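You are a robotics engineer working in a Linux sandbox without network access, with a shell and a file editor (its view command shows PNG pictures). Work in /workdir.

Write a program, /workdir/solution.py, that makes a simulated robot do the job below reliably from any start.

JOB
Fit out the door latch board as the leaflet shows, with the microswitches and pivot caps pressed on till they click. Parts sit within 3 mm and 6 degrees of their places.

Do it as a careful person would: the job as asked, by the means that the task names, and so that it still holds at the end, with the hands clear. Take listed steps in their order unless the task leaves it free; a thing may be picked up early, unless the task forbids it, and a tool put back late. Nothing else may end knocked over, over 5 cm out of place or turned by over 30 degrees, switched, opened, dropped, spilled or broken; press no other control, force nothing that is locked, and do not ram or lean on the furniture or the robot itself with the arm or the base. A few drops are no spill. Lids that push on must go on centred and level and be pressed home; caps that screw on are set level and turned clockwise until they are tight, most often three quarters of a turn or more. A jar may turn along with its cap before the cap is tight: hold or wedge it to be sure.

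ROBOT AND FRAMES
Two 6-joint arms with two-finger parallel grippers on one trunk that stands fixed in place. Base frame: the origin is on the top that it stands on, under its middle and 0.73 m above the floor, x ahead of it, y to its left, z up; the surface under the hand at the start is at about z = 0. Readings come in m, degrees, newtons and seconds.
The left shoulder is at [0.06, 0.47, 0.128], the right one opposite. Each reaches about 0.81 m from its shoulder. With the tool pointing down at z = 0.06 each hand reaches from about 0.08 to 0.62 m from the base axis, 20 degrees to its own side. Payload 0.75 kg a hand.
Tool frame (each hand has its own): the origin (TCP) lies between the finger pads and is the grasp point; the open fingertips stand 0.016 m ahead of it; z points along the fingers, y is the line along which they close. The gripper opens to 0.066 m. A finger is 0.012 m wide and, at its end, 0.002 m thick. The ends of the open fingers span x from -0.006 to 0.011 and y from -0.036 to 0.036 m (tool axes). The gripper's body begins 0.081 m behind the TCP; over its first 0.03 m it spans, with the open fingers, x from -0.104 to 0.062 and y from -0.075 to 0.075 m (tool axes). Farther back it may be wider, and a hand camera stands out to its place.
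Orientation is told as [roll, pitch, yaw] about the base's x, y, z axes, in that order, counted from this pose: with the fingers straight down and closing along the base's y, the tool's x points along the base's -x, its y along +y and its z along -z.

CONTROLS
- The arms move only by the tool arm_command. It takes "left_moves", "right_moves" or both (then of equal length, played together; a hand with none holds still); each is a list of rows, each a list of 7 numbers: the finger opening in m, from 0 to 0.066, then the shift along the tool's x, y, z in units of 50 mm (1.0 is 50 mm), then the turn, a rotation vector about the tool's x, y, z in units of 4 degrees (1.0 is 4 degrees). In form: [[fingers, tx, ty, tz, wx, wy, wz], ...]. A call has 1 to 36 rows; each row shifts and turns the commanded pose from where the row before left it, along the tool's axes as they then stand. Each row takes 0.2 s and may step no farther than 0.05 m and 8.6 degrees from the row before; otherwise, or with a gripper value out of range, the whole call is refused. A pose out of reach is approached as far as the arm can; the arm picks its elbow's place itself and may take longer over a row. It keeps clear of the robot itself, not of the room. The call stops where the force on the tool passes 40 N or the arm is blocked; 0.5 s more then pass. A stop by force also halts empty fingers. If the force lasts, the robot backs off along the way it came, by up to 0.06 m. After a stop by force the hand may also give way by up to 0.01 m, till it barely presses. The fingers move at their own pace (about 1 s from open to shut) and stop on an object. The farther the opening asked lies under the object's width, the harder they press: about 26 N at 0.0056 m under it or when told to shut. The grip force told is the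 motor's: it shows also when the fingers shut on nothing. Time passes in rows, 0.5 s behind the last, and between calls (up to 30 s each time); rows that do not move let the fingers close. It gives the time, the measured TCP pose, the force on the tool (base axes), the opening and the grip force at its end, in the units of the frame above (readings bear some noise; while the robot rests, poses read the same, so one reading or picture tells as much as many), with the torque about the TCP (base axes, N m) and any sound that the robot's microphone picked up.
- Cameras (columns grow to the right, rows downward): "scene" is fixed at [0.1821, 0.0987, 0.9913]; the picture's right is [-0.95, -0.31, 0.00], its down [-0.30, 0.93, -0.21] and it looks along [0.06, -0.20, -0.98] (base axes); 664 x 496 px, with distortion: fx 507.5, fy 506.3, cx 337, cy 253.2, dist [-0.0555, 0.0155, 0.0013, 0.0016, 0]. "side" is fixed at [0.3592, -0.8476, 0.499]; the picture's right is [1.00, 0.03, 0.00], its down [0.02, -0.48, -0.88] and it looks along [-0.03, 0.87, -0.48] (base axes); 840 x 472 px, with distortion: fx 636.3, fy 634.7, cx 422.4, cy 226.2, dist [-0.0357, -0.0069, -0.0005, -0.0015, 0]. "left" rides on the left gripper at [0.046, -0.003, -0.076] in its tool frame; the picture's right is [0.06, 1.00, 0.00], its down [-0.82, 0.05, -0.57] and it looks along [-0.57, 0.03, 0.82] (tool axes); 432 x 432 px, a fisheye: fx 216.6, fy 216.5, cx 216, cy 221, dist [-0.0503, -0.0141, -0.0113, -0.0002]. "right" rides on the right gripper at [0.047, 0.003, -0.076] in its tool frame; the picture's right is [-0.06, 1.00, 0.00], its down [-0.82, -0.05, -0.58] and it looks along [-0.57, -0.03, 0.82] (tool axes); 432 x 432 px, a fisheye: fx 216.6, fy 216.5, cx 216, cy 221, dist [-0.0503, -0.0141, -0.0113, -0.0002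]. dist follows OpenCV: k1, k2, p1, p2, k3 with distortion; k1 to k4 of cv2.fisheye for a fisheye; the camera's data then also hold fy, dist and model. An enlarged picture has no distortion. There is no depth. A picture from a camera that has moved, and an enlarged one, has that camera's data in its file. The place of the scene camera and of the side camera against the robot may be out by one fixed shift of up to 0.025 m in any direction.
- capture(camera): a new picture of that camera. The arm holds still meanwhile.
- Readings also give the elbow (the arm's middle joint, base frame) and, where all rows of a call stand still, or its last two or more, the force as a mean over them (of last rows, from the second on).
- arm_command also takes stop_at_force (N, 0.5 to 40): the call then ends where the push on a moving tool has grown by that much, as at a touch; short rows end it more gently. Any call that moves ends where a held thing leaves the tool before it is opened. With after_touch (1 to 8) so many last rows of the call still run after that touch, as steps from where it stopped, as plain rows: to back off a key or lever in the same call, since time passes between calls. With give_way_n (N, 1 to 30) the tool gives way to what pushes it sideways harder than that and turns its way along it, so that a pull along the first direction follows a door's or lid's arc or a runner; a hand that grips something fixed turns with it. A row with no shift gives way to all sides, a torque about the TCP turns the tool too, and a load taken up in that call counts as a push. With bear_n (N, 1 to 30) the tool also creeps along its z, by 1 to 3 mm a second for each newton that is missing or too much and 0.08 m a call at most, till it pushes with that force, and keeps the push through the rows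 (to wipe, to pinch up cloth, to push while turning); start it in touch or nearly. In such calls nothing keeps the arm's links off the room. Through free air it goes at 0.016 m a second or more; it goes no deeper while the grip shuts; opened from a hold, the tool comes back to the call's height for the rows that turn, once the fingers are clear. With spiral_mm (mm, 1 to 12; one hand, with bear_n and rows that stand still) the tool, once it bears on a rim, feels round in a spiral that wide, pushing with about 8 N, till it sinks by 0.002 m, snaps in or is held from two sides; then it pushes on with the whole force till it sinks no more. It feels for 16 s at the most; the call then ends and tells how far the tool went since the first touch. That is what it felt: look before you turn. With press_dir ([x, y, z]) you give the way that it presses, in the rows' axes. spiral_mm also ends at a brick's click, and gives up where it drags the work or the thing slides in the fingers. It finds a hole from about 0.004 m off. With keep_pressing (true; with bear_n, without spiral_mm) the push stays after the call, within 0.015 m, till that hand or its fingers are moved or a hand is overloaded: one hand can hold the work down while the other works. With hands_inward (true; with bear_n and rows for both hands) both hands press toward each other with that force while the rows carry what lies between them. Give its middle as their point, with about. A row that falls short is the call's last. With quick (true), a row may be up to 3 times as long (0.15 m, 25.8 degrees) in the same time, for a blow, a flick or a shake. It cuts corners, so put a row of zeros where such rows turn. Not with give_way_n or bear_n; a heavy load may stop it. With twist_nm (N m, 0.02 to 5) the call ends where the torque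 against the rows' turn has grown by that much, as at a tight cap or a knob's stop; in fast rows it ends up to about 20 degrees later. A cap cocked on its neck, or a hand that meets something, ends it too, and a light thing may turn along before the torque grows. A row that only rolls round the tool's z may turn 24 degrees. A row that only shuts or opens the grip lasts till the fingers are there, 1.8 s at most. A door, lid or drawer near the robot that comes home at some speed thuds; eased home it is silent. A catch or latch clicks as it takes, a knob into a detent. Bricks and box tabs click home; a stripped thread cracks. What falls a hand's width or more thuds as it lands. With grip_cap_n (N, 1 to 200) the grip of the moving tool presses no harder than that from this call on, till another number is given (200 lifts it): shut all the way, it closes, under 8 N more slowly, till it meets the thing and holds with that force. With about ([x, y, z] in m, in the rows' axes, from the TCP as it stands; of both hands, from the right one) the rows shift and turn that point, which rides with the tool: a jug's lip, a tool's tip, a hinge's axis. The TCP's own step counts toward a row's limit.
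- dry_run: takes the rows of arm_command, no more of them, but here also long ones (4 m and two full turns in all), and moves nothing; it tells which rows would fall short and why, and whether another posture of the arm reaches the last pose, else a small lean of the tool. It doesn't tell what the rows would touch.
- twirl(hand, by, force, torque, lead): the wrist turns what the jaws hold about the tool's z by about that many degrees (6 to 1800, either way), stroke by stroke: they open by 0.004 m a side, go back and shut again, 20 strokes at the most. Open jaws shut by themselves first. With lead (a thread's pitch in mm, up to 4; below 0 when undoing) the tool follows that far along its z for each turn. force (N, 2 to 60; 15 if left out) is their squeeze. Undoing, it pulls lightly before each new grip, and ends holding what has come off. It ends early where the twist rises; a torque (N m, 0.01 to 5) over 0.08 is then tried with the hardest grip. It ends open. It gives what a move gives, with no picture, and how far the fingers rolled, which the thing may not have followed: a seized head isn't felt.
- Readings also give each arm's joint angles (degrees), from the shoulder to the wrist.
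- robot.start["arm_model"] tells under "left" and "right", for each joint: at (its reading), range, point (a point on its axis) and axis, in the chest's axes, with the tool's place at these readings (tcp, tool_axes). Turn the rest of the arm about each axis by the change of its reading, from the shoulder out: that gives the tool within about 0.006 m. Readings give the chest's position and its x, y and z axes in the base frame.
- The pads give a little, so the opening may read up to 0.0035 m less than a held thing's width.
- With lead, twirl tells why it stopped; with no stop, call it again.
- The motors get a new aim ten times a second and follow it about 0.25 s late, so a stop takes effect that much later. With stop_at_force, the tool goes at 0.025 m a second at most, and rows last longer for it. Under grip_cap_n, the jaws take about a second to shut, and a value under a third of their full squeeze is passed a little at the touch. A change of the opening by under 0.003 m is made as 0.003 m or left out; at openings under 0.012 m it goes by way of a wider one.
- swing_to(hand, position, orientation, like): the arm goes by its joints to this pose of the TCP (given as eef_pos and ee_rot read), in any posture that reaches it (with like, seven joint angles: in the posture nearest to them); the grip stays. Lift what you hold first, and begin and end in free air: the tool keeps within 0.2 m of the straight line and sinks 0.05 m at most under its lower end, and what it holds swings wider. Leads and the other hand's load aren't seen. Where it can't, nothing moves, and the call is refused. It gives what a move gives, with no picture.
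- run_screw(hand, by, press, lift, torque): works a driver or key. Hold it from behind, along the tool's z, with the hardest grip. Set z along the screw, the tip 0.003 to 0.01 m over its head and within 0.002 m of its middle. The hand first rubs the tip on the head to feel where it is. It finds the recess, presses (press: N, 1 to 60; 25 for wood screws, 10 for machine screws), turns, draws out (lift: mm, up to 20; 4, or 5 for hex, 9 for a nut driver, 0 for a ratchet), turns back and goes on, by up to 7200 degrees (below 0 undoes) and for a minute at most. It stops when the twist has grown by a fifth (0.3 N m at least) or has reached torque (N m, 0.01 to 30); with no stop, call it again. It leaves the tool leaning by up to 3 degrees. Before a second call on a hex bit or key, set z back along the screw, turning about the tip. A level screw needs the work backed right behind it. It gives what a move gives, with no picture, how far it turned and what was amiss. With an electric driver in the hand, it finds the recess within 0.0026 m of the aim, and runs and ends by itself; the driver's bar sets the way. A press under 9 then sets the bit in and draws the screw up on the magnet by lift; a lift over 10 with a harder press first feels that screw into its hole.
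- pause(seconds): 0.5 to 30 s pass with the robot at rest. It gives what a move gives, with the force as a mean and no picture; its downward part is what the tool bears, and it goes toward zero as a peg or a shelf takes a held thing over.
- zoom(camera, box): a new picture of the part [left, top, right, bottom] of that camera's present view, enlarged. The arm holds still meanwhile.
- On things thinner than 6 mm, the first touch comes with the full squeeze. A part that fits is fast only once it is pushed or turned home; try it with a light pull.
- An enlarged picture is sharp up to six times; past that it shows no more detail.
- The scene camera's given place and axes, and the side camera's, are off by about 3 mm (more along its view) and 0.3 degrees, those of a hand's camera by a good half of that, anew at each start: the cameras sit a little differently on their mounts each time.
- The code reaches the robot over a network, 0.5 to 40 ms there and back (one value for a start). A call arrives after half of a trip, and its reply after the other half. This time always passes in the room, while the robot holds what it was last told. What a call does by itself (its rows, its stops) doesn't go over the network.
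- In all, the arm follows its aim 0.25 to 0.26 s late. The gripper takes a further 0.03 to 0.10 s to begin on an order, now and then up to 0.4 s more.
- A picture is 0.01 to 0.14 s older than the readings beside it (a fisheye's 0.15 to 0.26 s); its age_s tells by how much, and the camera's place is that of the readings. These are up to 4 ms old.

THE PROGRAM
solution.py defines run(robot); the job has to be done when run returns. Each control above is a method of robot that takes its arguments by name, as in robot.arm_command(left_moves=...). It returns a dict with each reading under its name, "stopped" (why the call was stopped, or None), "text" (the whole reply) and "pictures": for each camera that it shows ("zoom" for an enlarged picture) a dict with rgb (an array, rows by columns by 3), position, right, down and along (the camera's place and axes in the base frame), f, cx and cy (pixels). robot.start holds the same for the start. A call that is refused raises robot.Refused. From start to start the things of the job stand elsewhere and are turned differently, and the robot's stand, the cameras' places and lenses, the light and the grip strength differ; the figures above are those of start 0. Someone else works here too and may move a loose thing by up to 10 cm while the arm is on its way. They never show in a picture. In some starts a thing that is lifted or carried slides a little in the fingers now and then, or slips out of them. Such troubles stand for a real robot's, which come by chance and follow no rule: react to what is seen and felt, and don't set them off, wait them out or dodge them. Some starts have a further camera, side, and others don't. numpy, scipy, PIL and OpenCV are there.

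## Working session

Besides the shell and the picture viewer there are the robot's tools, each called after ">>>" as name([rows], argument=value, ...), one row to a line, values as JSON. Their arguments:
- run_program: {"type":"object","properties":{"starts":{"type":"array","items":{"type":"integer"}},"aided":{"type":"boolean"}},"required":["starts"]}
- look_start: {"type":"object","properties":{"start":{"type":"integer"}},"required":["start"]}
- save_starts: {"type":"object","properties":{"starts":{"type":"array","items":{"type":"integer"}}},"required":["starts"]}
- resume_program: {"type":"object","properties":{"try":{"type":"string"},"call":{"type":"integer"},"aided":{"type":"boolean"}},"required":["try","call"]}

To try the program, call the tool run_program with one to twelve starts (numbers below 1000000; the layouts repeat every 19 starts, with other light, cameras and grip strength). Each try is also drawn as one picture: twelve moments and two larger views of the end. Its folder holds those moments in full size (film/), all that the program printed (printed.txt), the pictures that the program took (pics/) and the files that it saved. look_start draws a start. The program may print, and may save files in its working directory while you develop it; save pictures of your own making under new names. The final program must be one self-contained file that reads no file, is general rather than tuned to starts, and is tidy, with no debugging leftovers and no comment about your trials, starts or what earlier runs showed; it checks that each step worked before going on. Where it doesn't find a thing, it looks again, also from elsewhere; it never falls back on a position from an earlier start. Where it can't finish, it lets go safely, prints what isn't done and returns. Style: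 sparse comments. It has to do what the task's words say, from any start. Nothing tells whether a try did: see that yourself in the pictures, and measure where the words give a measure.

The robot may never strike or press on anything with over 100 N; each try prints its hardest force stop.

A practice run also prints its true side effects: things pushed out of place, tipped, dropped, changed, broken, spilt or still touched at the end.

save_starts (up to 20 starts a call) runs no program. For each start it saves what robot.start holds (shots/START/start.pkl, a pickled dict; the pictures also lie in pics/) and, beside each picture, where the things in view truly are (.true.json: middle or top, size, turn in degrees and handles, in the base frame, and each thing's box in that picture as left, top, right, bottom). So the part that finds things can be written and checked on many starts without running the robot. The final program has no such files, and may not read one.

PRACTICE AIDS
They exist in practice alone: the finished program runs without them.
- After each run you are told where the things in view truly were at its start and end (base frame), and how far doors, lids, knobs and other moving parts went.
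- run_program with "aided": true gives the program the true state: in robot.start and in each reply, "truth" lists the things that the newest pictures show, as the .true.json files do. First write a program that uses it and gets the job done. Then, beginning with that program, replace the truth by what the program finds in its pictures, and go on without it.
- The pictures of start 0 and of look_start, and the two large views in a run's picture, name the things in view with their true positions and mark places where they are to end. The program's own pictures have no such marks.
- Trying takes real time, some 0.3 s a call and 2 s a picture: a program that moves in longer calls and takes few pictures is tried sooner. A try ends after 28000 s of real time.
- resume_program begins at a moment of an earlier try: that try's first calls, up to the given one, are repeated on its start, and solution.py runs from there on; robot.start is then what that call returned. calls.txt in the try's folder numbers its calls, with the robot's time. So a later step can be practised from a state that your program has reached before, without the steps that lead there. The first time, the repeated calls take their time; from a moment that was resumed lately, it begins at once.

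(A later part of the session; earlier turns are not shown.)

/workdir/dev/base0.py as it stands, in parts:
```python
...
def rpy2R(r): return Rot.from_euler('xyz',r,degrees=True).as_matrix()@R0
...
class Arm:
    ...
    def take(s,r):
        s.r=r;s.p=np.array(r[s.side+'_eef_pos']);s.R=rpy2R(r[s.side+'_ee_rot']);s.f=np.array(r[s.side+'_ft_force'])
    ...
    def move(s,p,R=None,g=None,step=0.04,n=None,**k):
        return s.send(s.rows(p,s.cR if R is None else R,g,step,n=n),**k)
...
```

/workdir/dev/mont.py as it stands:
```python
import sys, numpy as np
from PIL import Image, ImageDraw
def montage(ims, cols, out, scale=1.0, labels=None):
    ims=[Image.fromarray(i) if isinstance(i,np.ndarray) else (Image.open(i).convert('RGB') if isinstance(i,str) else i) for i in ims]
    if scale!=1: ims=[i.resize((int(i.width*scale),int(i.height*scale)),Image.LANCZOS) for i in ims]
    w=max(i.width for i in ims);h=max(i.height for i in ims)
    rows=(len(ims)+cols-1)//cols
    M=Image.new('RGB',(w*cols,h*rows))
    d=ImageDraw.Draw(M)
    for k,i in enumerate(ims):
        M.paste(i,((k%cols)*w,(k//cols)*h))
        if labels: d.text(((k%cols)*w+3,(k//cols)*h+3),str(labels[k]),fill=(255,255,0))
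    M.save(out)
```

View /workdir/runs/004_start15/leaf_top.png

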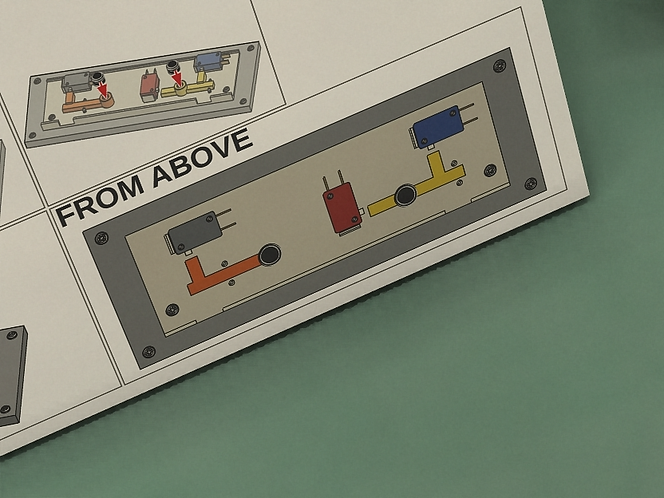

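View /workdir/runs/004_start15/board.png

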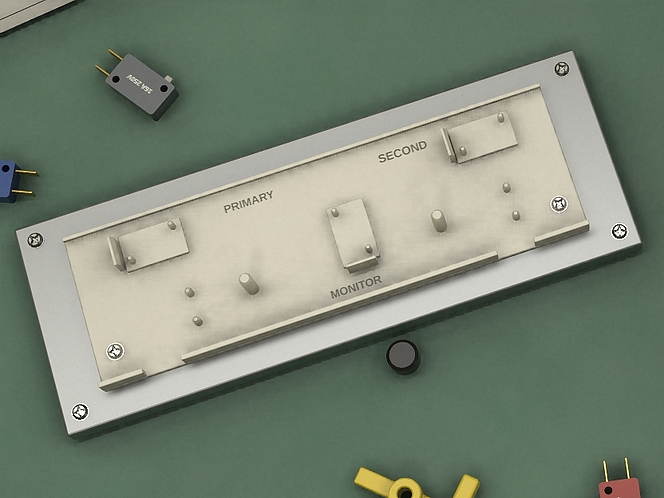

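```bash
cd /workdir; python3 - <<'EOF'
import sys
sys.path.insert(0,'dev')
from mont import *
d='runs/004_start15/'
montage([d+'hand.png',d+'hand_z2.png',d+'hand_z4.png'],3,'v/a.png',scale=1.4)
montage([d+f'leaf_{i}.png' for i in (2,3,5,6)],2,'v/b.png')
EOF
cat runs/004_start15/pics/018_right.json runs/004_start15/pics/019_zoom.json runs/004_start15/pics/020_zoom.json
```

```text
{"position": [0.3154, -0.136, 0.1515], "right": [0.0607, 0.9981, 0.0061], "down": [0.813, -0.053, 0.5799], "along": [0.5791, -0.0303, -0.8147], "f": 216.6, "cx": 216.0, "cy": 221.0, "fy": 216.5, "dist": [-0.0503, -0.0141, -0.0113, -0.0002], "model": "fisheye", "age_s": 0.186}{"position": [0.3155, -0.1361, 0.1507], "right": [0.0606, 0.9981, 0.0061], "down": [0.8129, -0.0529, 0.5801], "along": [0.5793, -0.0302, -0.8146], "f": 303.8, "cx": 215.8, "cy": 294.9, "age_s": 0.173}{"position": [0.3155, -0.1361, 0.1506], "right": [0.0606, 0.9981, 0.0061], "down": [0.8128, -0.053, 0.5801], "along": [0.5793, -0.0302, -0.8146], "f": 784.2, "cx": 215.8, "cy": 366.4, "age_s": 0.192}
```

View /workdir/v/a.png

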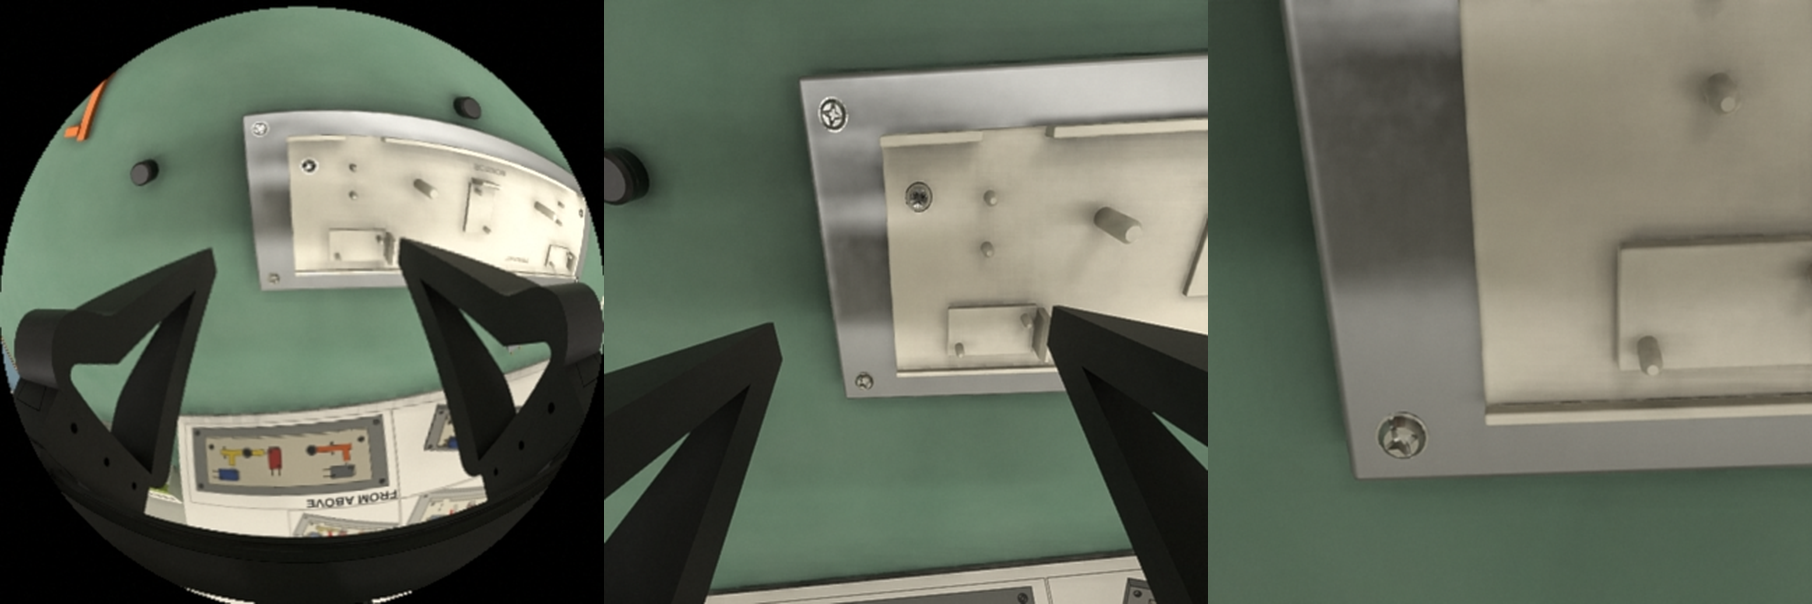

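View /workdir/v/b.png

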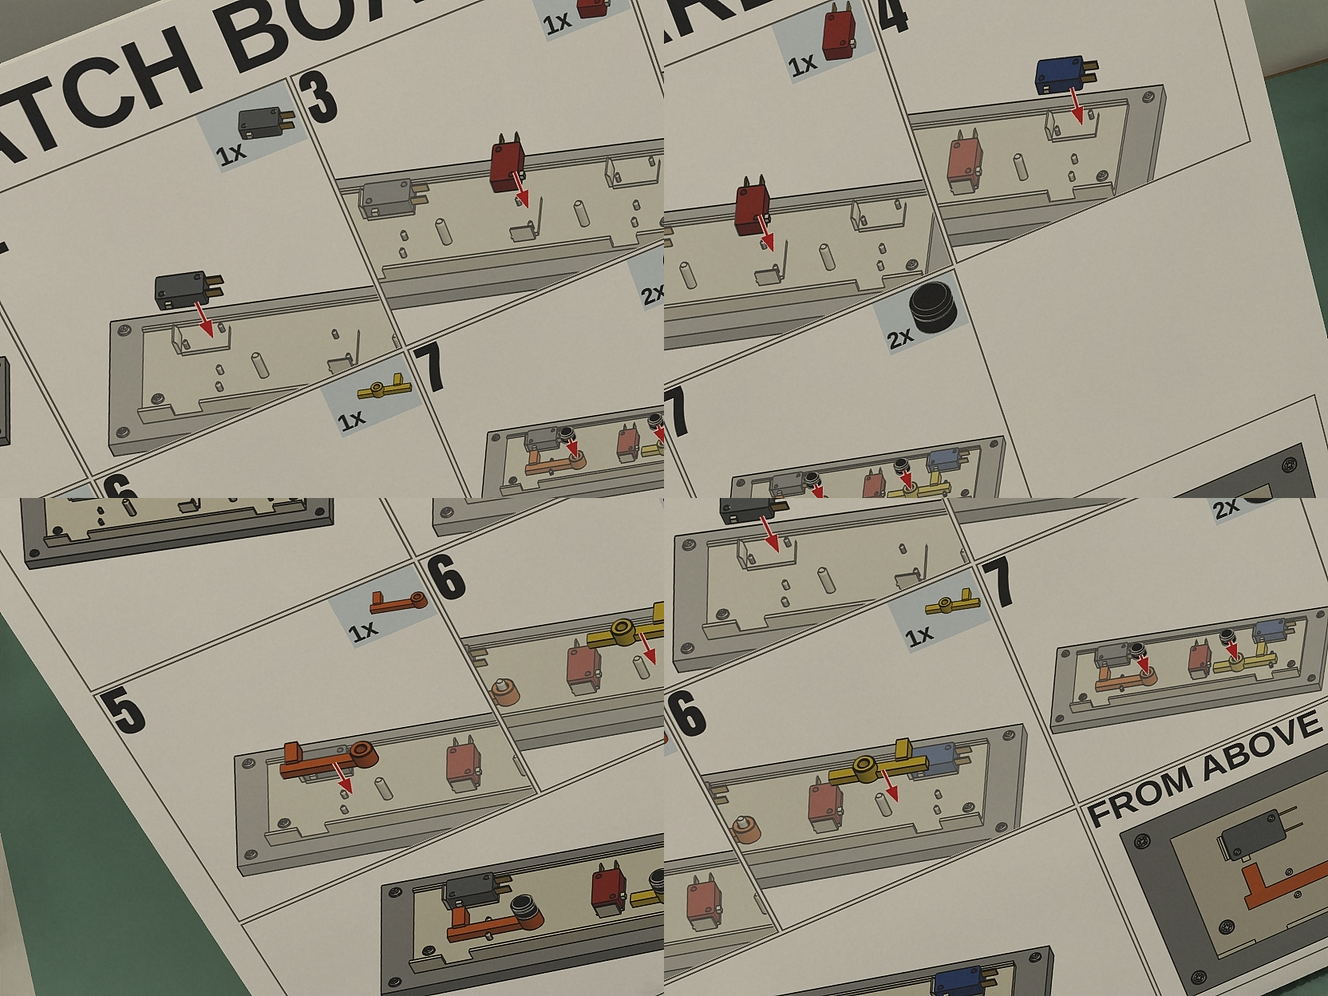

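```bash
cd /workdir; cat >> dev/base0.py <<'EOF'

import cv2
def camR(p): 
    M=np.array([p['right'],p['down'],p['along']],float).T
    u,_,v=np.linalg.svd(M);return u@v
def proj_cam(p,X):
    X=np.atleast_2d(X)
    if p.get('model')=='fisheye':
        r=np.hypot(X[:,0],X[:,1])+1e-12;th=np.arctan2(r,X[:,2]);k=p['dist']
        td=th*(1+k[0]*th**2+k[1]*th**4+k[2]*th**6+k[3]*th**8)
        return np.c_[p['f']*td*X[:,0]/r+p['cx'],p['fy']*td*X[:,1]/r+p['cy']]
    x=X[:,0]/X[:,2];y=X[:,1]/X[:,2]
    if 'dist' in p:
        k1,k2,p1,p2,k3=p['dist'];r2=x*x+y*y;g=1+k1*r2+k2*r2**2+k3*r2**3
        x,y=x*g+2*p1*x*y+p2*(r2+2*x*x),y*g+p1*(r2+2*y*y)+2*p2*x*y
    return np.c_[p['f']*x+p['cx'],p.get('fy',p['f'])*y+p['cy']]
def proj(p,X): return proj_cam(p,(np.atleast_2d(X)-p['position'])@camR(p))
def box_at(u,h,W=432,H=432,hy=None):
    hy=hy or h
    u=[min(max(u[0],h),W-h),min(max(u[1],hy),H-hy)]
    return [int(round(u[0]-h)),int(round(u[1]-hy)),int(round(u[0]+h)),int(round(u[1]+hy))]
EOF
cat > solution.py <<'EOF'
import sys; sys.path.insert(0,'/workdir/dev')
from base0 import *
def run(robot):
    A={'left':Arm(robot,'left'),'right':Arm(robot,'right')}
    T=[t for t in robot.start['truth'] if any(w in t['name'] for w in ['latch','switch','pivot'])]
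    home={'left':[0.25,0.40,0.25],'right':[0.25,-0.40,0.25]}
    for s in A: A[s].move(home[s],rpy2R([0,0,0]))
    D=[]
    def rec(tag,side,p,a=None):
        D.append(dict(tag=tag,side=side,pic=p,r={k:v for k,v in a.r.items() if k not in('pictures','truth','text')} if a else None,cp=a.cp if a else None,cR=a.cR if a else None))
    for cam in ('scene','side'):
        p=robot.capture(camera=cam)['pictures'][cam];rec('full',cam,p)
        H,W=p['rgb'].shape[:2]
        for t in T:
            u=proj(p,t['centre'])[0]
            if 0<u[0]<W and 0<u[1]<H:
                rec(t['name'],cam,robot.zoom(camera=cam,box=box_at(u,W/12,W,H,H/12))['pictures']['zoom'])
        for y in (0.03,-0.06,-0.15):
            u=proj(p,[0.37,y,0.01])[0]
            rec('board',cam,robot.zoom(camera=cam,box=box_at(u,W/11,W,H,H/11))['pictures']['zoom'])
        u=proj(p,[0.37,-0.06,0.01])[0]
        rec('board',cam,robot.zoom(camera=cam,box=box_at(u,W/6,W,H,H/6))['pictures']['zoom'])
    for side in A:
        a=A[side]
        for t in T:
            c=np.array(t['centre'])
            if (c[1]>-0.045)!=(side=='left'): continue
            for yaw in ((-150,-90,-30,30,90) if side=='left' else (150,90,30,-30,-90)):
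                if c[0]>0.42 and abs(yaw)<60: h=0.06
                else: h=0.05
                R=rpy2R([0,0,yaw])
                if np.linalg.norm(a.cp[:2]-c[:2])>0.05:
                    a.move([a.cp[0],a.cp[1],0.13]);a.move([c[0]-0.01,c[1],0.13],rpy2R([0,0,0]));a.move(a.cp,R)
                if c[0]>0.42 and abs(yaw)<60: continue
                a.move(c*[1,1,0]+R@[-0.015,0,0]+[0,0,h],R);a.take(robot.pause(seconds=0.5))
                p=robot.capture(camera=side)['pictures'][side];rec('full',side,p,a)
                u=proj(p,c)[0]
                im=p['rgb'].astype(int);m=(im[...,1]-np.maximum(im[...,0],im[...,2])<6).astype(np.uint8)
                n,lab,st,ce=cv2.connectedComponentsWithStats(m)
                k=[i for i in range(1,n) if 200<st[i,4]<4000]
                if k:
                    i=min(k,key=lambda i:np.linalg.norm(ce[i]-u))
                    print(side,t['name'],yaw,u.round(),ce[i].round())
                    if np.linalg.norm(ce[i]-u)<45:u=st[i,:2]+st[i,2:4]/2
                rec(t['name'],side,robot.zoom(camera=side,box=box_at(u,70 if 'lever' in t['name'] else 45))['pictures']['zoom'],a)
        a.move([a.cp[0],a.cp[1],0.13]);a.move([0.35,a.cp[1],0.13],rpy2R([0,0,0]))
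        for yaw in (-90,0,90):
          for y in (0.03,-0.06,-0.15):
            for h in (0.075,0.16):
                R=rpy2R([0,0,yaw]);c=np.array([0.37,y,0.015])
                a.move(c*[1,1,0]+R@[0.0 if h<0.1 else 0.02,0,0]+[0,0,h],R);a.take(robot.pause(seconds=0.5))
                p=robot.capture(camera=side)['pictures'][side];rec('full',side,p,a)
                u=proj(p,c)[0]
                rec('board',side,robot.zoom(camera=side,box=box_at(u,75))['pictures']['zoom'],a)
        a.move(a.cp,rpy2R([0,0,0]));a.move(home[side])
    pickle.dump(D,open('D.pkl','wb'))
EOF
```

```text
(no output)
```

>>> run_program(starts=[15], aided=true)

```text
start 15: the program ran to its end; ended at 268 s after 323 calls; force stops 3, the hardest at 60 N; side effects: none; picture: runs/005_start15/film.png
truly, at the start (base frame, m): orange latch lever middle [0.258, -0.278, 0.007], turned 157.0 degrees; yellow latch lever middle [0.231, -0.039, 0.007], turned -133.0 degrees; grey microswitch middle [0.467, 0.036, 0.006], turned 35.0 degrees; red microswitch middle [0.196, -0.122, 0.006], turned -101.0 degrees; blue microswitch middle [0.438, 0.114, 0.006], turned -114.0 degrees; pivot cap middle [0.293, -0.047, 0.006], turned -10.0 degrees; pivot cap middle [0.329, -0.232, 0.006], turned -93.0 degrees; fan wheel middle [0.374, 0.331, 0.024], turned -90.0 degrees; terminal cover middle [0.259, 0.34, 0.007], turned -90.0 degrees; leaflet middle [0.629, -0.059, 0.133], turned -83.0 degrees; diode carton middle [0.639, -0.39, 0.025], turned -99.0 degrees; orange thrust collar middle [0.259, 0.395, 0.004], turned -90.0 degrees; thumb nut middle [0.389, 0.43, 0.01], turned -90.0 degrees; fuse carton middle [0.639, 0.29, 0.018], turned -84.0 degrees; blue spacer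 middle [0.259, 0.44, 0.01], turned -90.0 degrees; gold bearing strap middle [0.324, 0.46, 0.006], turned -95.0 degrees
truly, at the end (base frame, m): orange latch lever middle [0.258, -0.278, 0.007], turned 157.0 degrees; yellow latch lever middle [0.231, -0.039, 0.007], turned -133.0 degrees; grey microswitch middle [0.467, 0.036, 0.006], turned 35.0 degrees; red microswitch middle [0.196, -0.122, 0.006], turned -101.0 degrees; blue microswitch middle [0.438, 0.114, 0.006], turned -114.0 degrees; pivot cap middle [0.293, -0.047, 0.006], turned -10.0 degrees; pivot cap middle [0.329, -0.232, 0.006], turned -93.0 degrees; fuse carton middle [0.639, 0.29, 0.018], turned -84.0 degrees; lamp carton middle [0.744, 0.29, 0.048], turned -90.0 degrees; fan wheel middle [0.374, 0.331, 0.024], turned -90.0 degrees; leaflet middle [0.628, 0.61, 0.133], turned -90.0 degrees; gold bearing strap middle [0.324, 0.46, 0.006], turned -95.0 degrees; terminal cover middle [0.259, 0.34, 0.007], turned -90.0 degrees; orange thrust collar middle [0.259, 0.395, 0.004], turned -90.0 degrees; blue spacer middle [0.259, 0.44, 0.01], turned -90.0 degrees; leaflet middle [0.629, -0.059, 0.133], turned -83.0 degrees
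left yellow latch lever -150 [209. 151.] [203. 170.]
left yellow latch lever -90 [217. 142.] [196. 150.]
left yellow latch lever -30 [224. 146.] [202. 135.]
left yellow latch lever 30 [217. 152.] [216. 128.]
left yellow latch lever 90 [224. 147.] [245. 139.]
left grey microswitch -150 [265. 101.] [261. 119.]
left grey microswitch -90 [287. 153.] [273. 161.]
left grey microswitch 90 [140. 147.] [151. 142.]
left blue microswitch -150 [267.  68.] [263.  71.]
left blue microswitch 90 [228. 259.] [227. 257.]
right orange latch lever 150 [220. 146.] [213. 146.]
right orange latch lever 90 [208. 147.] [209. 155.]
right orange latch lever 30 [215. 152.] [226. 156.]
right orange latch lever -30 [210. 148.] [223. 143.]
right orange latch lever -90 [213. 147.] [216. 136.]
right red microswitch 150 [221. 147.] [220. 158.]
right red microswitch 90 [213. 151.] [225. 158.]
right red microswitch 30 [212. 145.] [227. 141.]
right red microswitch -30 [211. 147.] [217. 134.]
right red microswitch -90 [207. 148.] [200. 138.]
right pivot cap 150 [220. 148.] [218. 153.]
right pivot cap 90 [212. 149.] [217. 155.]
right pivot cap 30 [215. 149.] [224. 150.]
right pivot cap -30 [214. 163.] [221. 158.]
right pivot cap -90 [210. 147.] [211. 141.]
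right pivot cap 150 [216. 144.] [216. 148.]
right pivot cap 90 [207. 147.] [212. 151.]
right pivot cap 30 [212. 151.] [220. 151.]
right pivot cap -30 [213. 148.] [219. 145.]
right pivot cap -90 [213. 146.] [214. 142.]
```

```bash
cd /workdir; python3 - <<'EOF'
import sys,pickle
sys.path.insert(0,'dev')
from mont import *
from base0 import *
D=pickle.load(open('runs/005_start15/D.pkl','rb'))
for i,d in enumerate(D):
    if d['r'] and d['tag']!='full' and d['side']=='left' and i<60:
        s=d['side'];r=d['r'];print(i,d['tag'],r['t'],np.round(d['cp'],3),r[s+'_eef_pos'],r[s+'_ee_rot'],r[s+'_ft_force'],r[s+'_joint angles'])
EOF
grep -n -i -E "stop|block|force" runs/005_start15/calls.txt | head; sed -n 25,75p runs/005_start15/calls.txt | tr '\n' ';'
```

```text
25 yellow latch lever 14.8 [ 0.218 -0.046  0.05 ] [0.2245, -0.0469, 0.0543] [0.5, 0.3, -149.5] [0.2, -1.8, 2.1] [72.5, 42.4, 0.0, 58.2, -0.5, 79.0, -76.9]
27 yellow latch lever 18.1 [ 0.231 -0.054  0.05 ] [0.2304, -0.0543, 0.0512] [0.6, 0.0, -90.7] [-0.1, -0.6, 2.0] [72.2, 45.0, 0.0, 54.1, -0.6, 80.7, -18.4]
29 yellow latch lever 21.3 [ 0.244 -0.046  0.05 ] [0.2416, -0.0485, 0.0481] [0.6, -0.1, -30.7] [1.3, -4.6, 1.1] [70.9, 45.1, 0.0, 54.4, -0.5, 80.8, 40.3]
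31 yellow latch lever 24.5 [ 0.244 -0.032  0.05 ] [0.2427, -0.0319, 0.0404] [0.8, -0.7, 29.1] [3.3, -10.3, -1.3] [70.2, 42.1, 0.0, 61.5, -0.5, 77.2, 99.3]
33 yellow latch lever 27.8 [ 0.231 -0.024  0.05 ] [0.2339, -0.0222, 0.041] [-0.2, -1.2, 89.9] [1.7, -7.5, -0.4] [70.8, 39.5, 0.0, 66.2, -0.6, 75.3, 160.7]
35 grey microswitch 38.0 [0.454 0.028 0.05 ] [0.4205, 0.0217, 0.0421] [-0.6, 0.1, -134.6] [7.5, -8.6, 0.6] [51.2, 54.1, 0.0, 38.6, -0.1, 87.9, -83.4]
37 grey microswitch 41.2 [0.467 0.021 0.05 ] [0.4302, 0.0131, 0.0502] [-0.1, 0.1, -75.4] [-7.2, 8.0, -1.4] [51.0, 60.1, 0.0, 25.3, 0.1, 94.8, -24.5]
39 grey microswitch 47.4 [0.467 0.051 0.05 ] [0.4227, 0.0427, 0.0378] [0.4, -0.7, 104.6] [7.7, -9.0, -0.3] [49.6, 49.2, 0.0, 48.8, 0.1, 82.8, 154.2]
41 blue microswitch 57.7 [0.425 0.107 0.05 ] [0.3739, 0.0861, 0.0561] [0.7, -0.1, -134.3] [0.8, 0.0, 1.9] [50.7, 31.9, 0.0, 76.7, 0.0, 70.7, -83.6]
43 blue microswitch 60.9 [0.438 0.099 0.05 ] [0.3803, 0.0823, 0.0513] [0.0, -0.1, -75.4] [-4.4, 5.2, 0.0] [50.4, 34.0, 0.0, 73.9, 0.1, 72.0, -25.1]
45 blue microswitch 65.3 [0.438 0.129 0.05 ] [0.3743, 0.0924, 0.0417] [0.6, -0.1, 8.2] [-0.7, 3.0, -2.9] [50.4, 32.8, 0.0, 78.0, -0.4, 69.7, 58.7]
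47 board 73.2 [0.37  0.03  0.075] [0.3245, 0.1664, 0.0177] [1.1, 4.0, -165.3] [19.4, 9.1, 22.3] [50.5, 18.4, 0.0, 107.8, -4.1, 51.2, -112.3]
49 board 75.3 [0.37 0.05 0.16] [0.2844, 0.149, 0.0706] [-3.0, -0.3, -172.4] [1.0, -0.9, -2.7] [55.6, 14.5, 0.0, 101.9, -1.2, 66.4, -116.3]
51 board 78.3 [ 0.37  -0.06   0.075] [0.2061, 0.138, 0.0186] [-0.1, 1.5, -169.6] [0.0, -1.3, -0.8] [67.1, 13.5, 0.0, 115.2, -2.0, 51.1, -101.4]
53 board 80.5 [ 0.37 -0.04  0.16] [0.2206, 0.1429, 0.0993] [-0.8, 1.4, -170.2] [-0.1, 0.1, -3.0] [64.7, 6.1, 0.0, 107.7, -1.8, 66.6, -104.9]
55 board 82.8 [ 0.37  -0.15   0.075] [0.1189, 0.1204, 0.0241] [0.5, 1.8, -169.9] [0.7, -1.2, 1.4] [81.4, 11.4, 0.0, 117.0, -2.4, 51.2, -87.0]
57 board 85.0 [ 0.37 -0.13  0.16] [0.1343, 0.1288, 0.0961] [-1.1, 1.9, -170.0] [-0.3, -1.5, -3.4] [78.8, 4.2, 0.0, 110.9, -2.2, 66.0, -90.3]
59 board 89.0 [0.37  0.03  0.075] [0.2912, 0.1536, 0.023] [1.5, 0.1, -80.2] [-2.3, 3.4, 0.1] [54.6, 17.2, 0.0, 108.3, -1.8, 54.0, -24.7]
25 4.5 s zoom;26 4.5 s zoom;27 5.6 s arm_command;28 8.3 s arm_command;29 12.6 s arm_command;30 13.8 s arm_command;31 14.8 s pause;32 14.8 s capture;33 14.8 s zoom;34 17.1 s arm_command;35 18.1 s pause;36 18.2 s capture;37 18.2 s zoom;38 20.3 s arm_command;39 21.3 s pause;40 21.4 s capture;41 21.4 s zoom;42 23.5 s arm_command;43 24.5 s pause;44 24.5 s capture;45 24.6 s zoom;46 26.8 s arm_command;47 27.8 s pause;48 27.8 s capture;49 27.8 s zoom;50 28.8 s arm_command;51 31.5 s arm_command;52 35.9 s arm_command;53 37.0 s arm_command;54 38.0 s pause;55 38.0 s capture;56 38.1 s zoom;57 40.2 s arm_command;58 41.2 s pause;59 41.2 s capture;60 41.2 s zoom;61 46.4 s arm_command;62 47.4 s pause;63 47.4 s capture;64 47.4 s zoom;65 48.4 s arm_command;66 51.3 s arm_command;67 55.6 s arm_command;68 56.7 s arm_command;69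 57.7 s pause;70 57.7 s capture;71 57.8 s zoom;72 59.9 s arm_command;73 60.9 s pause;74 60.9 s capture;75 60.9 s zoom;
```

View /workdir/runs/005_start15/film.png

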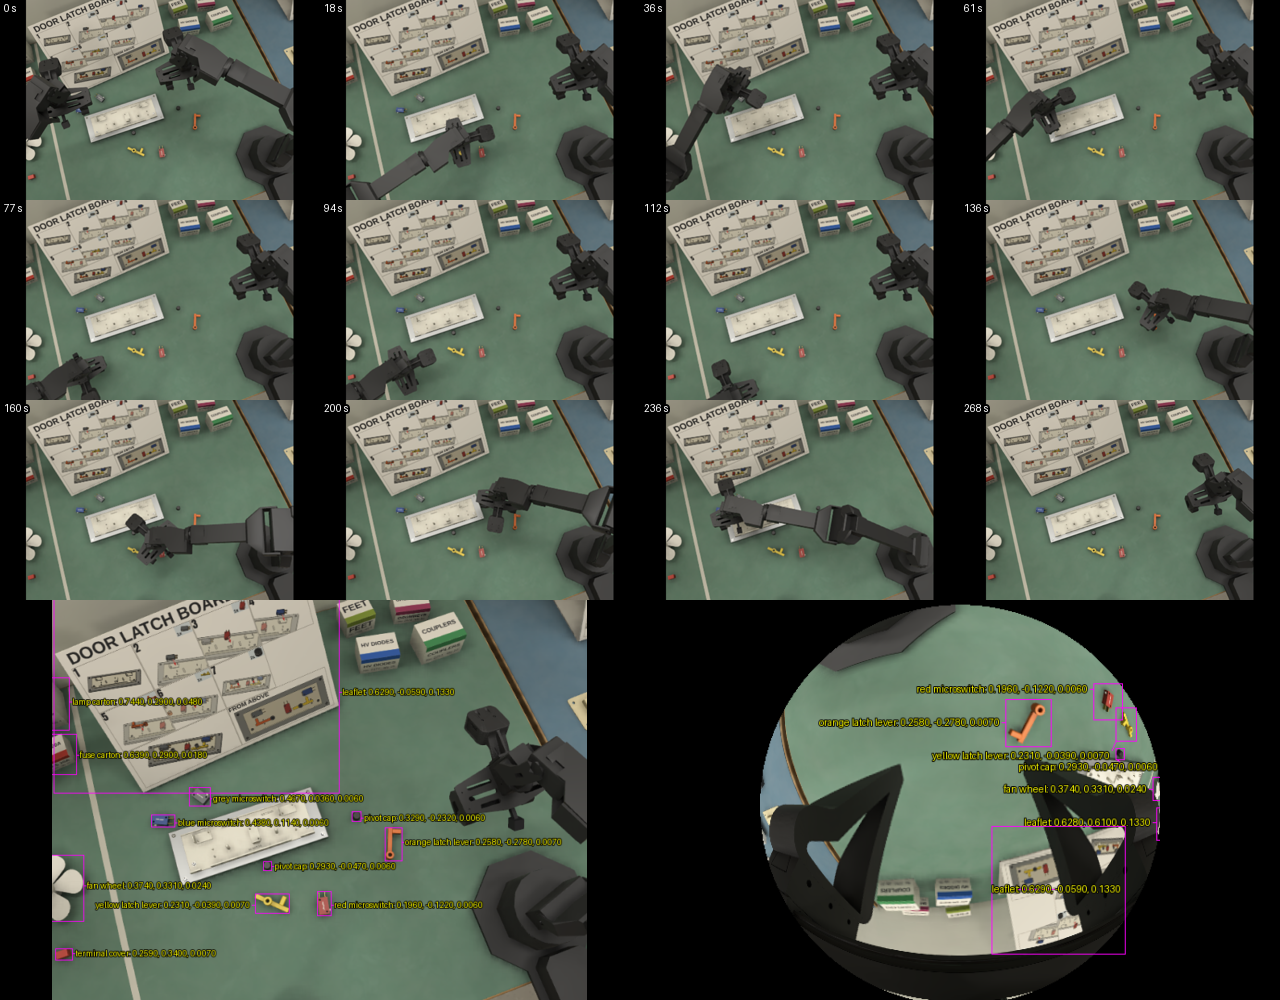

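```bash
cd /workdir; python3 - <<'EOF'
import sys,pickle
sys.path.insert(0,'dev')
from mont import *
from base0 import *
D=pickle.load(open('runs/005_start15/D.pkl','rb'))
S=pickle.load(open('shots/15/start.pkl','rb'))
def fk(m,q):
    T=np.eye(4)
    for j in (0,1,3,4,5,6):
        a=np.array(m['axis'][j]);a/=np.linalg.norm(a);R=Rot.from_rotvec(a*np.radians(q[j]-m['at'][j])).as_matrix();p=np.array(m['point'][j])
        M=np.eye(4);M[:3,:3]=R;M[:3,3]=p-R@p;T=T@M
    E=np.eye(4);E[:3,:3]=np.array(m['tool_axes']).T;E[:3,3]=m['tcp']
    return T@E
for d in D[::9]:
    if d['r']:
        s=d['side'];r=d['r'];T=fk(S['arm_model'][s],r[s+'_joint angles']);R=rpy2R(r[s+'_ee_rot'])
        p=d['pic']
        print(s,np.round((T[:3,3]+r['chest position']-r[s+'_eef_pos'])*1000,1),np.round(np.degrees(Rot.from_matrix(T[:3,:3]@R.T).as_rotvec()),2),np.round(R.T@(p['position']-r[s+'_eef_pos'])*1000,1),np.round(np.degrees(Rot.from_matrix(R.T@camR(p)).as_rotvec()),1))
for s in ('left','right'):
    m=S['arm_model'][s];T=fk(m,[0]*7);print(np.round(T,4))
    for j in (0,1,3,4,5,6):
        T=np.eye(4)
        for k in (0,1,3,4,5,6):
            if k>=j:break
            a=np.array(m['axis'][k]);a/=np.linalg.norm(a);R=Rot.from_rotvec(a*np.radians(-m['at'][k])).as_matrix();p=np.array(m['point'][k])
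            M=np.eye(4);M[:3,:3]=R;M[:3,3]=p-R@p;T=T@M
        print(j,np.round(T[:3,:3]@m['axis'][j],3),np.round(T[:3,:3]@m['point'][j]+T[:3,3],4))
for n,name in enumerate(['red microswitch','pivot cap','orange latch lever','yellow latch lever']):
    I=[i for i,d in enumerate(D) if d['tag']==name and d['side'] in('left','right')][:5]
    print(name,I)
I=[i for i,d in enumerate(D) if d['tag'] in('red microswitch','pivot cap') and d['side'] in('left','right')]
montage([D[i]['pic']['rgb'] for i in I[:8]],4,'v/a.png',labels=I)
I=[i for i,d in enumerate(D) if 'lever' in d['tag'] and d['side'] in('left','right')]
I=I[:4]+I[5:9]
montage([D[i]['pic']['rgb'] for i in I[:8]],4,'v/b.png',labels=I)
EOF
```

```text
left [-0.1 -0.1 -0.2] [-0.04 -0.01  0.05] [ 45.2  -2.8 -76.4] [-28.1 -26.4  83.7]
left [-0.4 -0.6  0.2] [-0.02  0.08 -0.06] [ 45.3  -3.2 -76.4] [-28.  -26.4  83.8]
left [-0.2 -0.1  0.1] [0.03 0.01 0.01] [ 46.8  -3.9 -76.5] [-28.1 -26.5  83.7]
left [0.2 0.2 0.4] [ 0.04 -0.    0.06] [ 46.3  -1.6 -76.4] [-28.  -26.4  83.7]
left [ 0.1 -0.   0.6] [-0.08 -0.08  0.06] [ 45.3  -3.4 -76.7] [-28.2 -26.4  83.7]
left [-0.2 -0.   0. ] [ 0.04  0.05 -0.  ] [ 46.7  -4.  -76.4] [-28.1 -26.5  83.7]
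left [-0.2  0.  -0.2] [0.03 0.05 0.05] [ 46.8  -3.8 -76.5] [-28.1 -26.5  83.7]
right [-0.4  0.2  0.1] [0.03 0.02 0.01] [ 46.9   2.5 -75.9] [-26.9 -28.5  90.3]
right [0.1 0.1 0.3] [ 0.03 -0.05  0.03] [ 46.8   3.2 -75.5] [-26.9 -28.6  90.3]
right [-0.4 -0.4  0.3] [-0.11  0.01  0.02] [ 46.9   3.  -75.9] [-26.9 -28.6  90.2]
right [ 0.3 -0.2  0. ] [ 0.   -0.09 -0.04] [ 46.5   3.5 -75.6] [-26.9 -28.6  90.3]
right [-0.3 -0.2 -0.2] [-0.04 -0.02 -0.05] [ 46.8   2.6 -75.6] [-26.9 -28.5  90.3]
right [-0.5  0.4  0.6] [0.1  0.05 0.09] [ 46.4   3.3 -76. ] [-26.9 -28.5  90.3]
right [-0.4  0.1  0.6] [-0.03 -0.03  0.07] [ 46.6   3.2 -75.5] [-26.9 -28.6  90.2]
right [ 0.1 -0.1  0.4] [-0.03 -0.    0.03] [ 46.4   2.7 -75.9] [-26.9 -28.6  90.2]
[[ 1.000e+00  9.000e-04 -5.000e-04  1.195e-01]
 [-9.000e-04  1.000e+00  0.000e+00  4.700e-01]
 [ 5.000e-04  0.000e+00  1.000e+00  7.999e-01]
 [ 0.000e+00  0.000e+00  0.000e+00  1.000e+00]]
0 [ 0.  0. -1.] [ 0.06   0.47  -0.048]
1 [0. 1. 0.] [0.06 0.47 0.  ]
3 [0. 1. 0.] [0.1195 0.47   0.3   ]
4 [-0. -0. -1.] [0.1196 0.47   0.5   ]
5 [ 0.  1. -0.] [0.1196 0.47   0.6001]
6 [-0. -0. -1.] [0.1196 0.47   0.7048]
[[ 1.000e+00 -7.000e-04 -8.000e-04  1.196e-01]
 [ 7.000e-04  1.000e+00 -1.000e-04 -4.701e-01]
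 [ 7.000e-04  1.000e-04  1.000e+00  7.998e-01]
 [ 0.000e+00  0.000e+00  0.000e+00  1.000e+00]]
0 [0. 0. 1.] [ 0.06  -0.47  -0.048]
1 [0. 1. 0.] [ 0.06 -0.47  0.  ]
3 [ 0.  1. -0.] [ 0.1196 -0.47    0.3001]
4 [-0. -0.  1.] [ 0.1196 -0.47    0.5001]
5 [0. 1. 0.] [ 0.1196 -0.47    0.6001]
6 [ 0. -0.  1.] [ 0.1196 -0.47    0.7048]
red microswitch [93, 95, 97, 99, 101]
pivot cap [103, 105, 107, 109, 111]
orange latch lever [83, 85, 87, 89, 91]
yellow latch lever [25, 27, 29, 31, 33]
```

View /workdir/v/a.png

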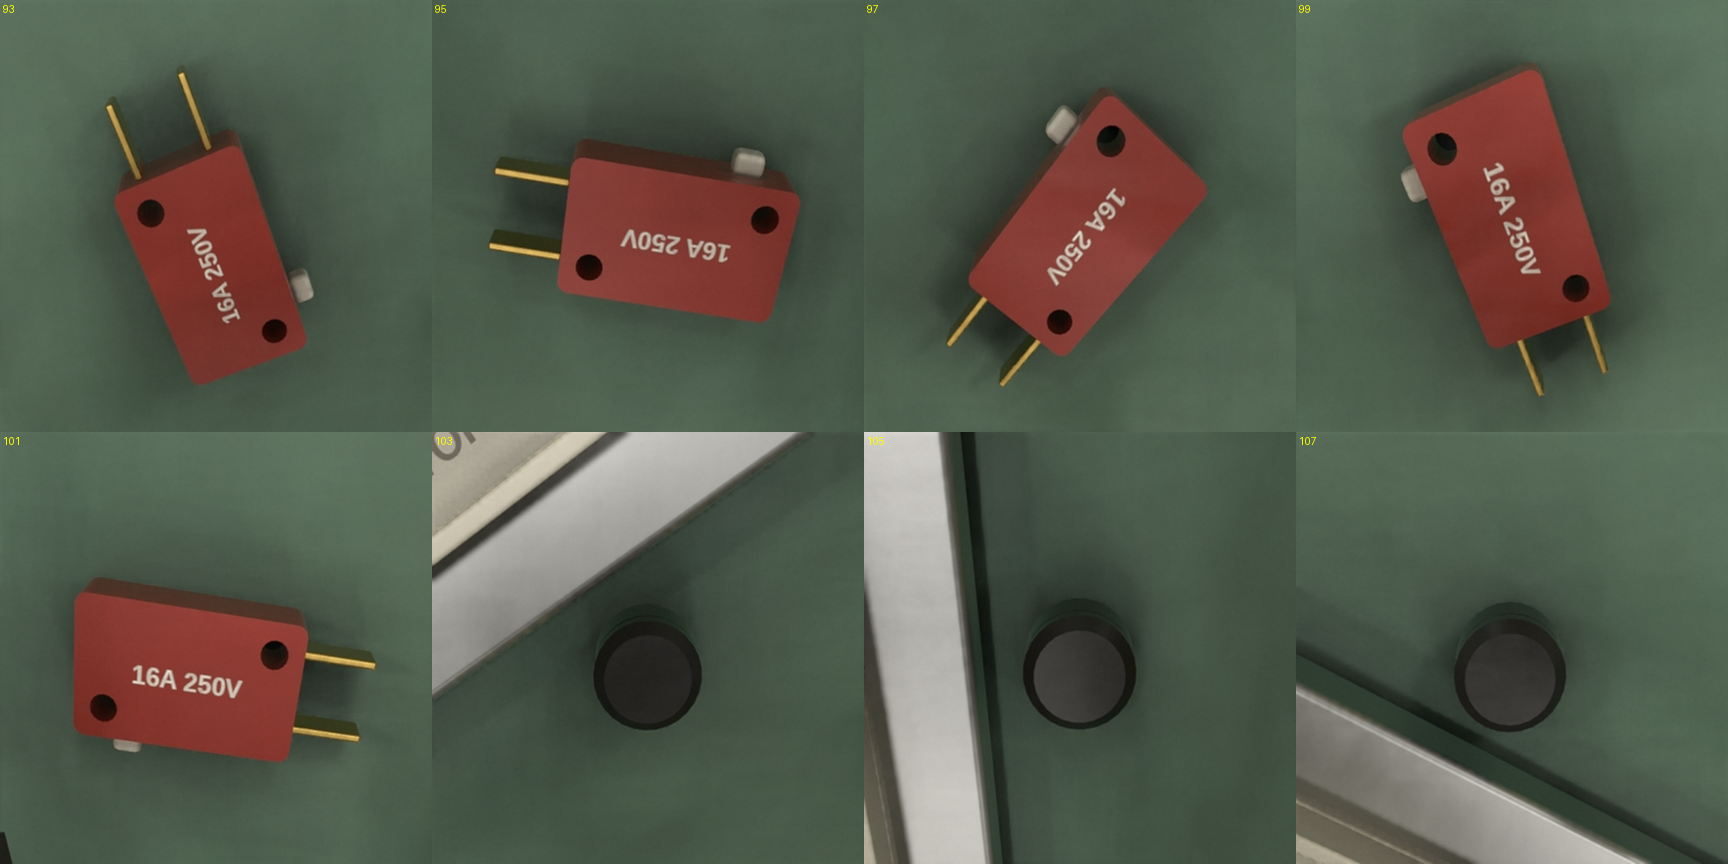

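View /workdir/v/b.png

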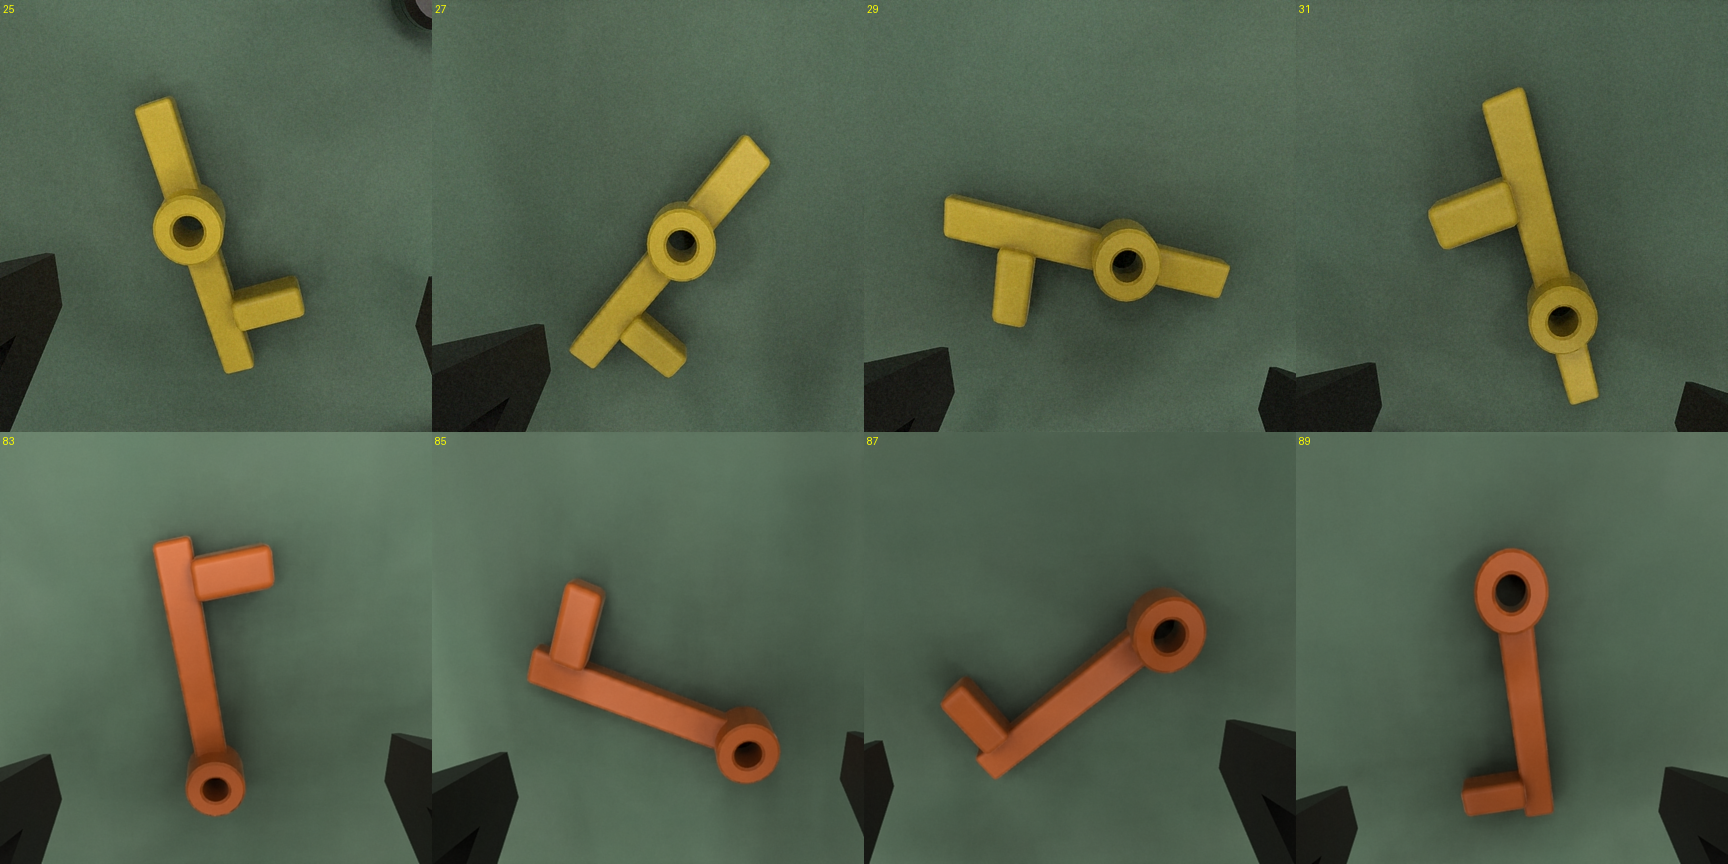

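```bash
cd /workdir; python3 - <<'EOF'
import sys,pickle
sys.path.insert(0,'dev')
from mont import *
from base0 import *
D=pickle.load(open('runs/005_start15/D.pkl','rb'))
I=[i for i,d in enumerate(D) if d['tag']=='board' and d['side']=='right']
print(I)
montage([D[i]['pic']['rgb'] for i in I[::2]]+[D[i]['pic']['rgb'] for i in I[1::6]],4,'v/a.png',labels=I[::2]+I[1::6])
I=[i for i,d in enumerate(D) if d['side']=='side' and d['tag']!='full']
print([(i,D[i]['tag']) for i in I])
montage([D[i]['pic']['rgb'] for i in I[-3:-1]+I[:1]+I[3:4]+I[6:7]+I[1:2]],2,'v/b.png',labels=I[-3:-1]+I[:1]+I[3:4]+I[6:7]+I[1:2])
EOF
```

```text
[123, 125, 127, 129, 131, 133, 135, 137, 139, 141, 143, 145, 147, 149, 151, 153, 155, 157]
[(13, 'orange latch lever'), (14, 'yellow latch lever'), (15, 'grey microswitch'), (16, 'red microswitch'), (17, 'blue microswitch'), (18, 'pivot cap'), (19, 'pivot cap'), (20, 'board'), (21, 'board'), (22, 'board'), (23, 'board')]
```

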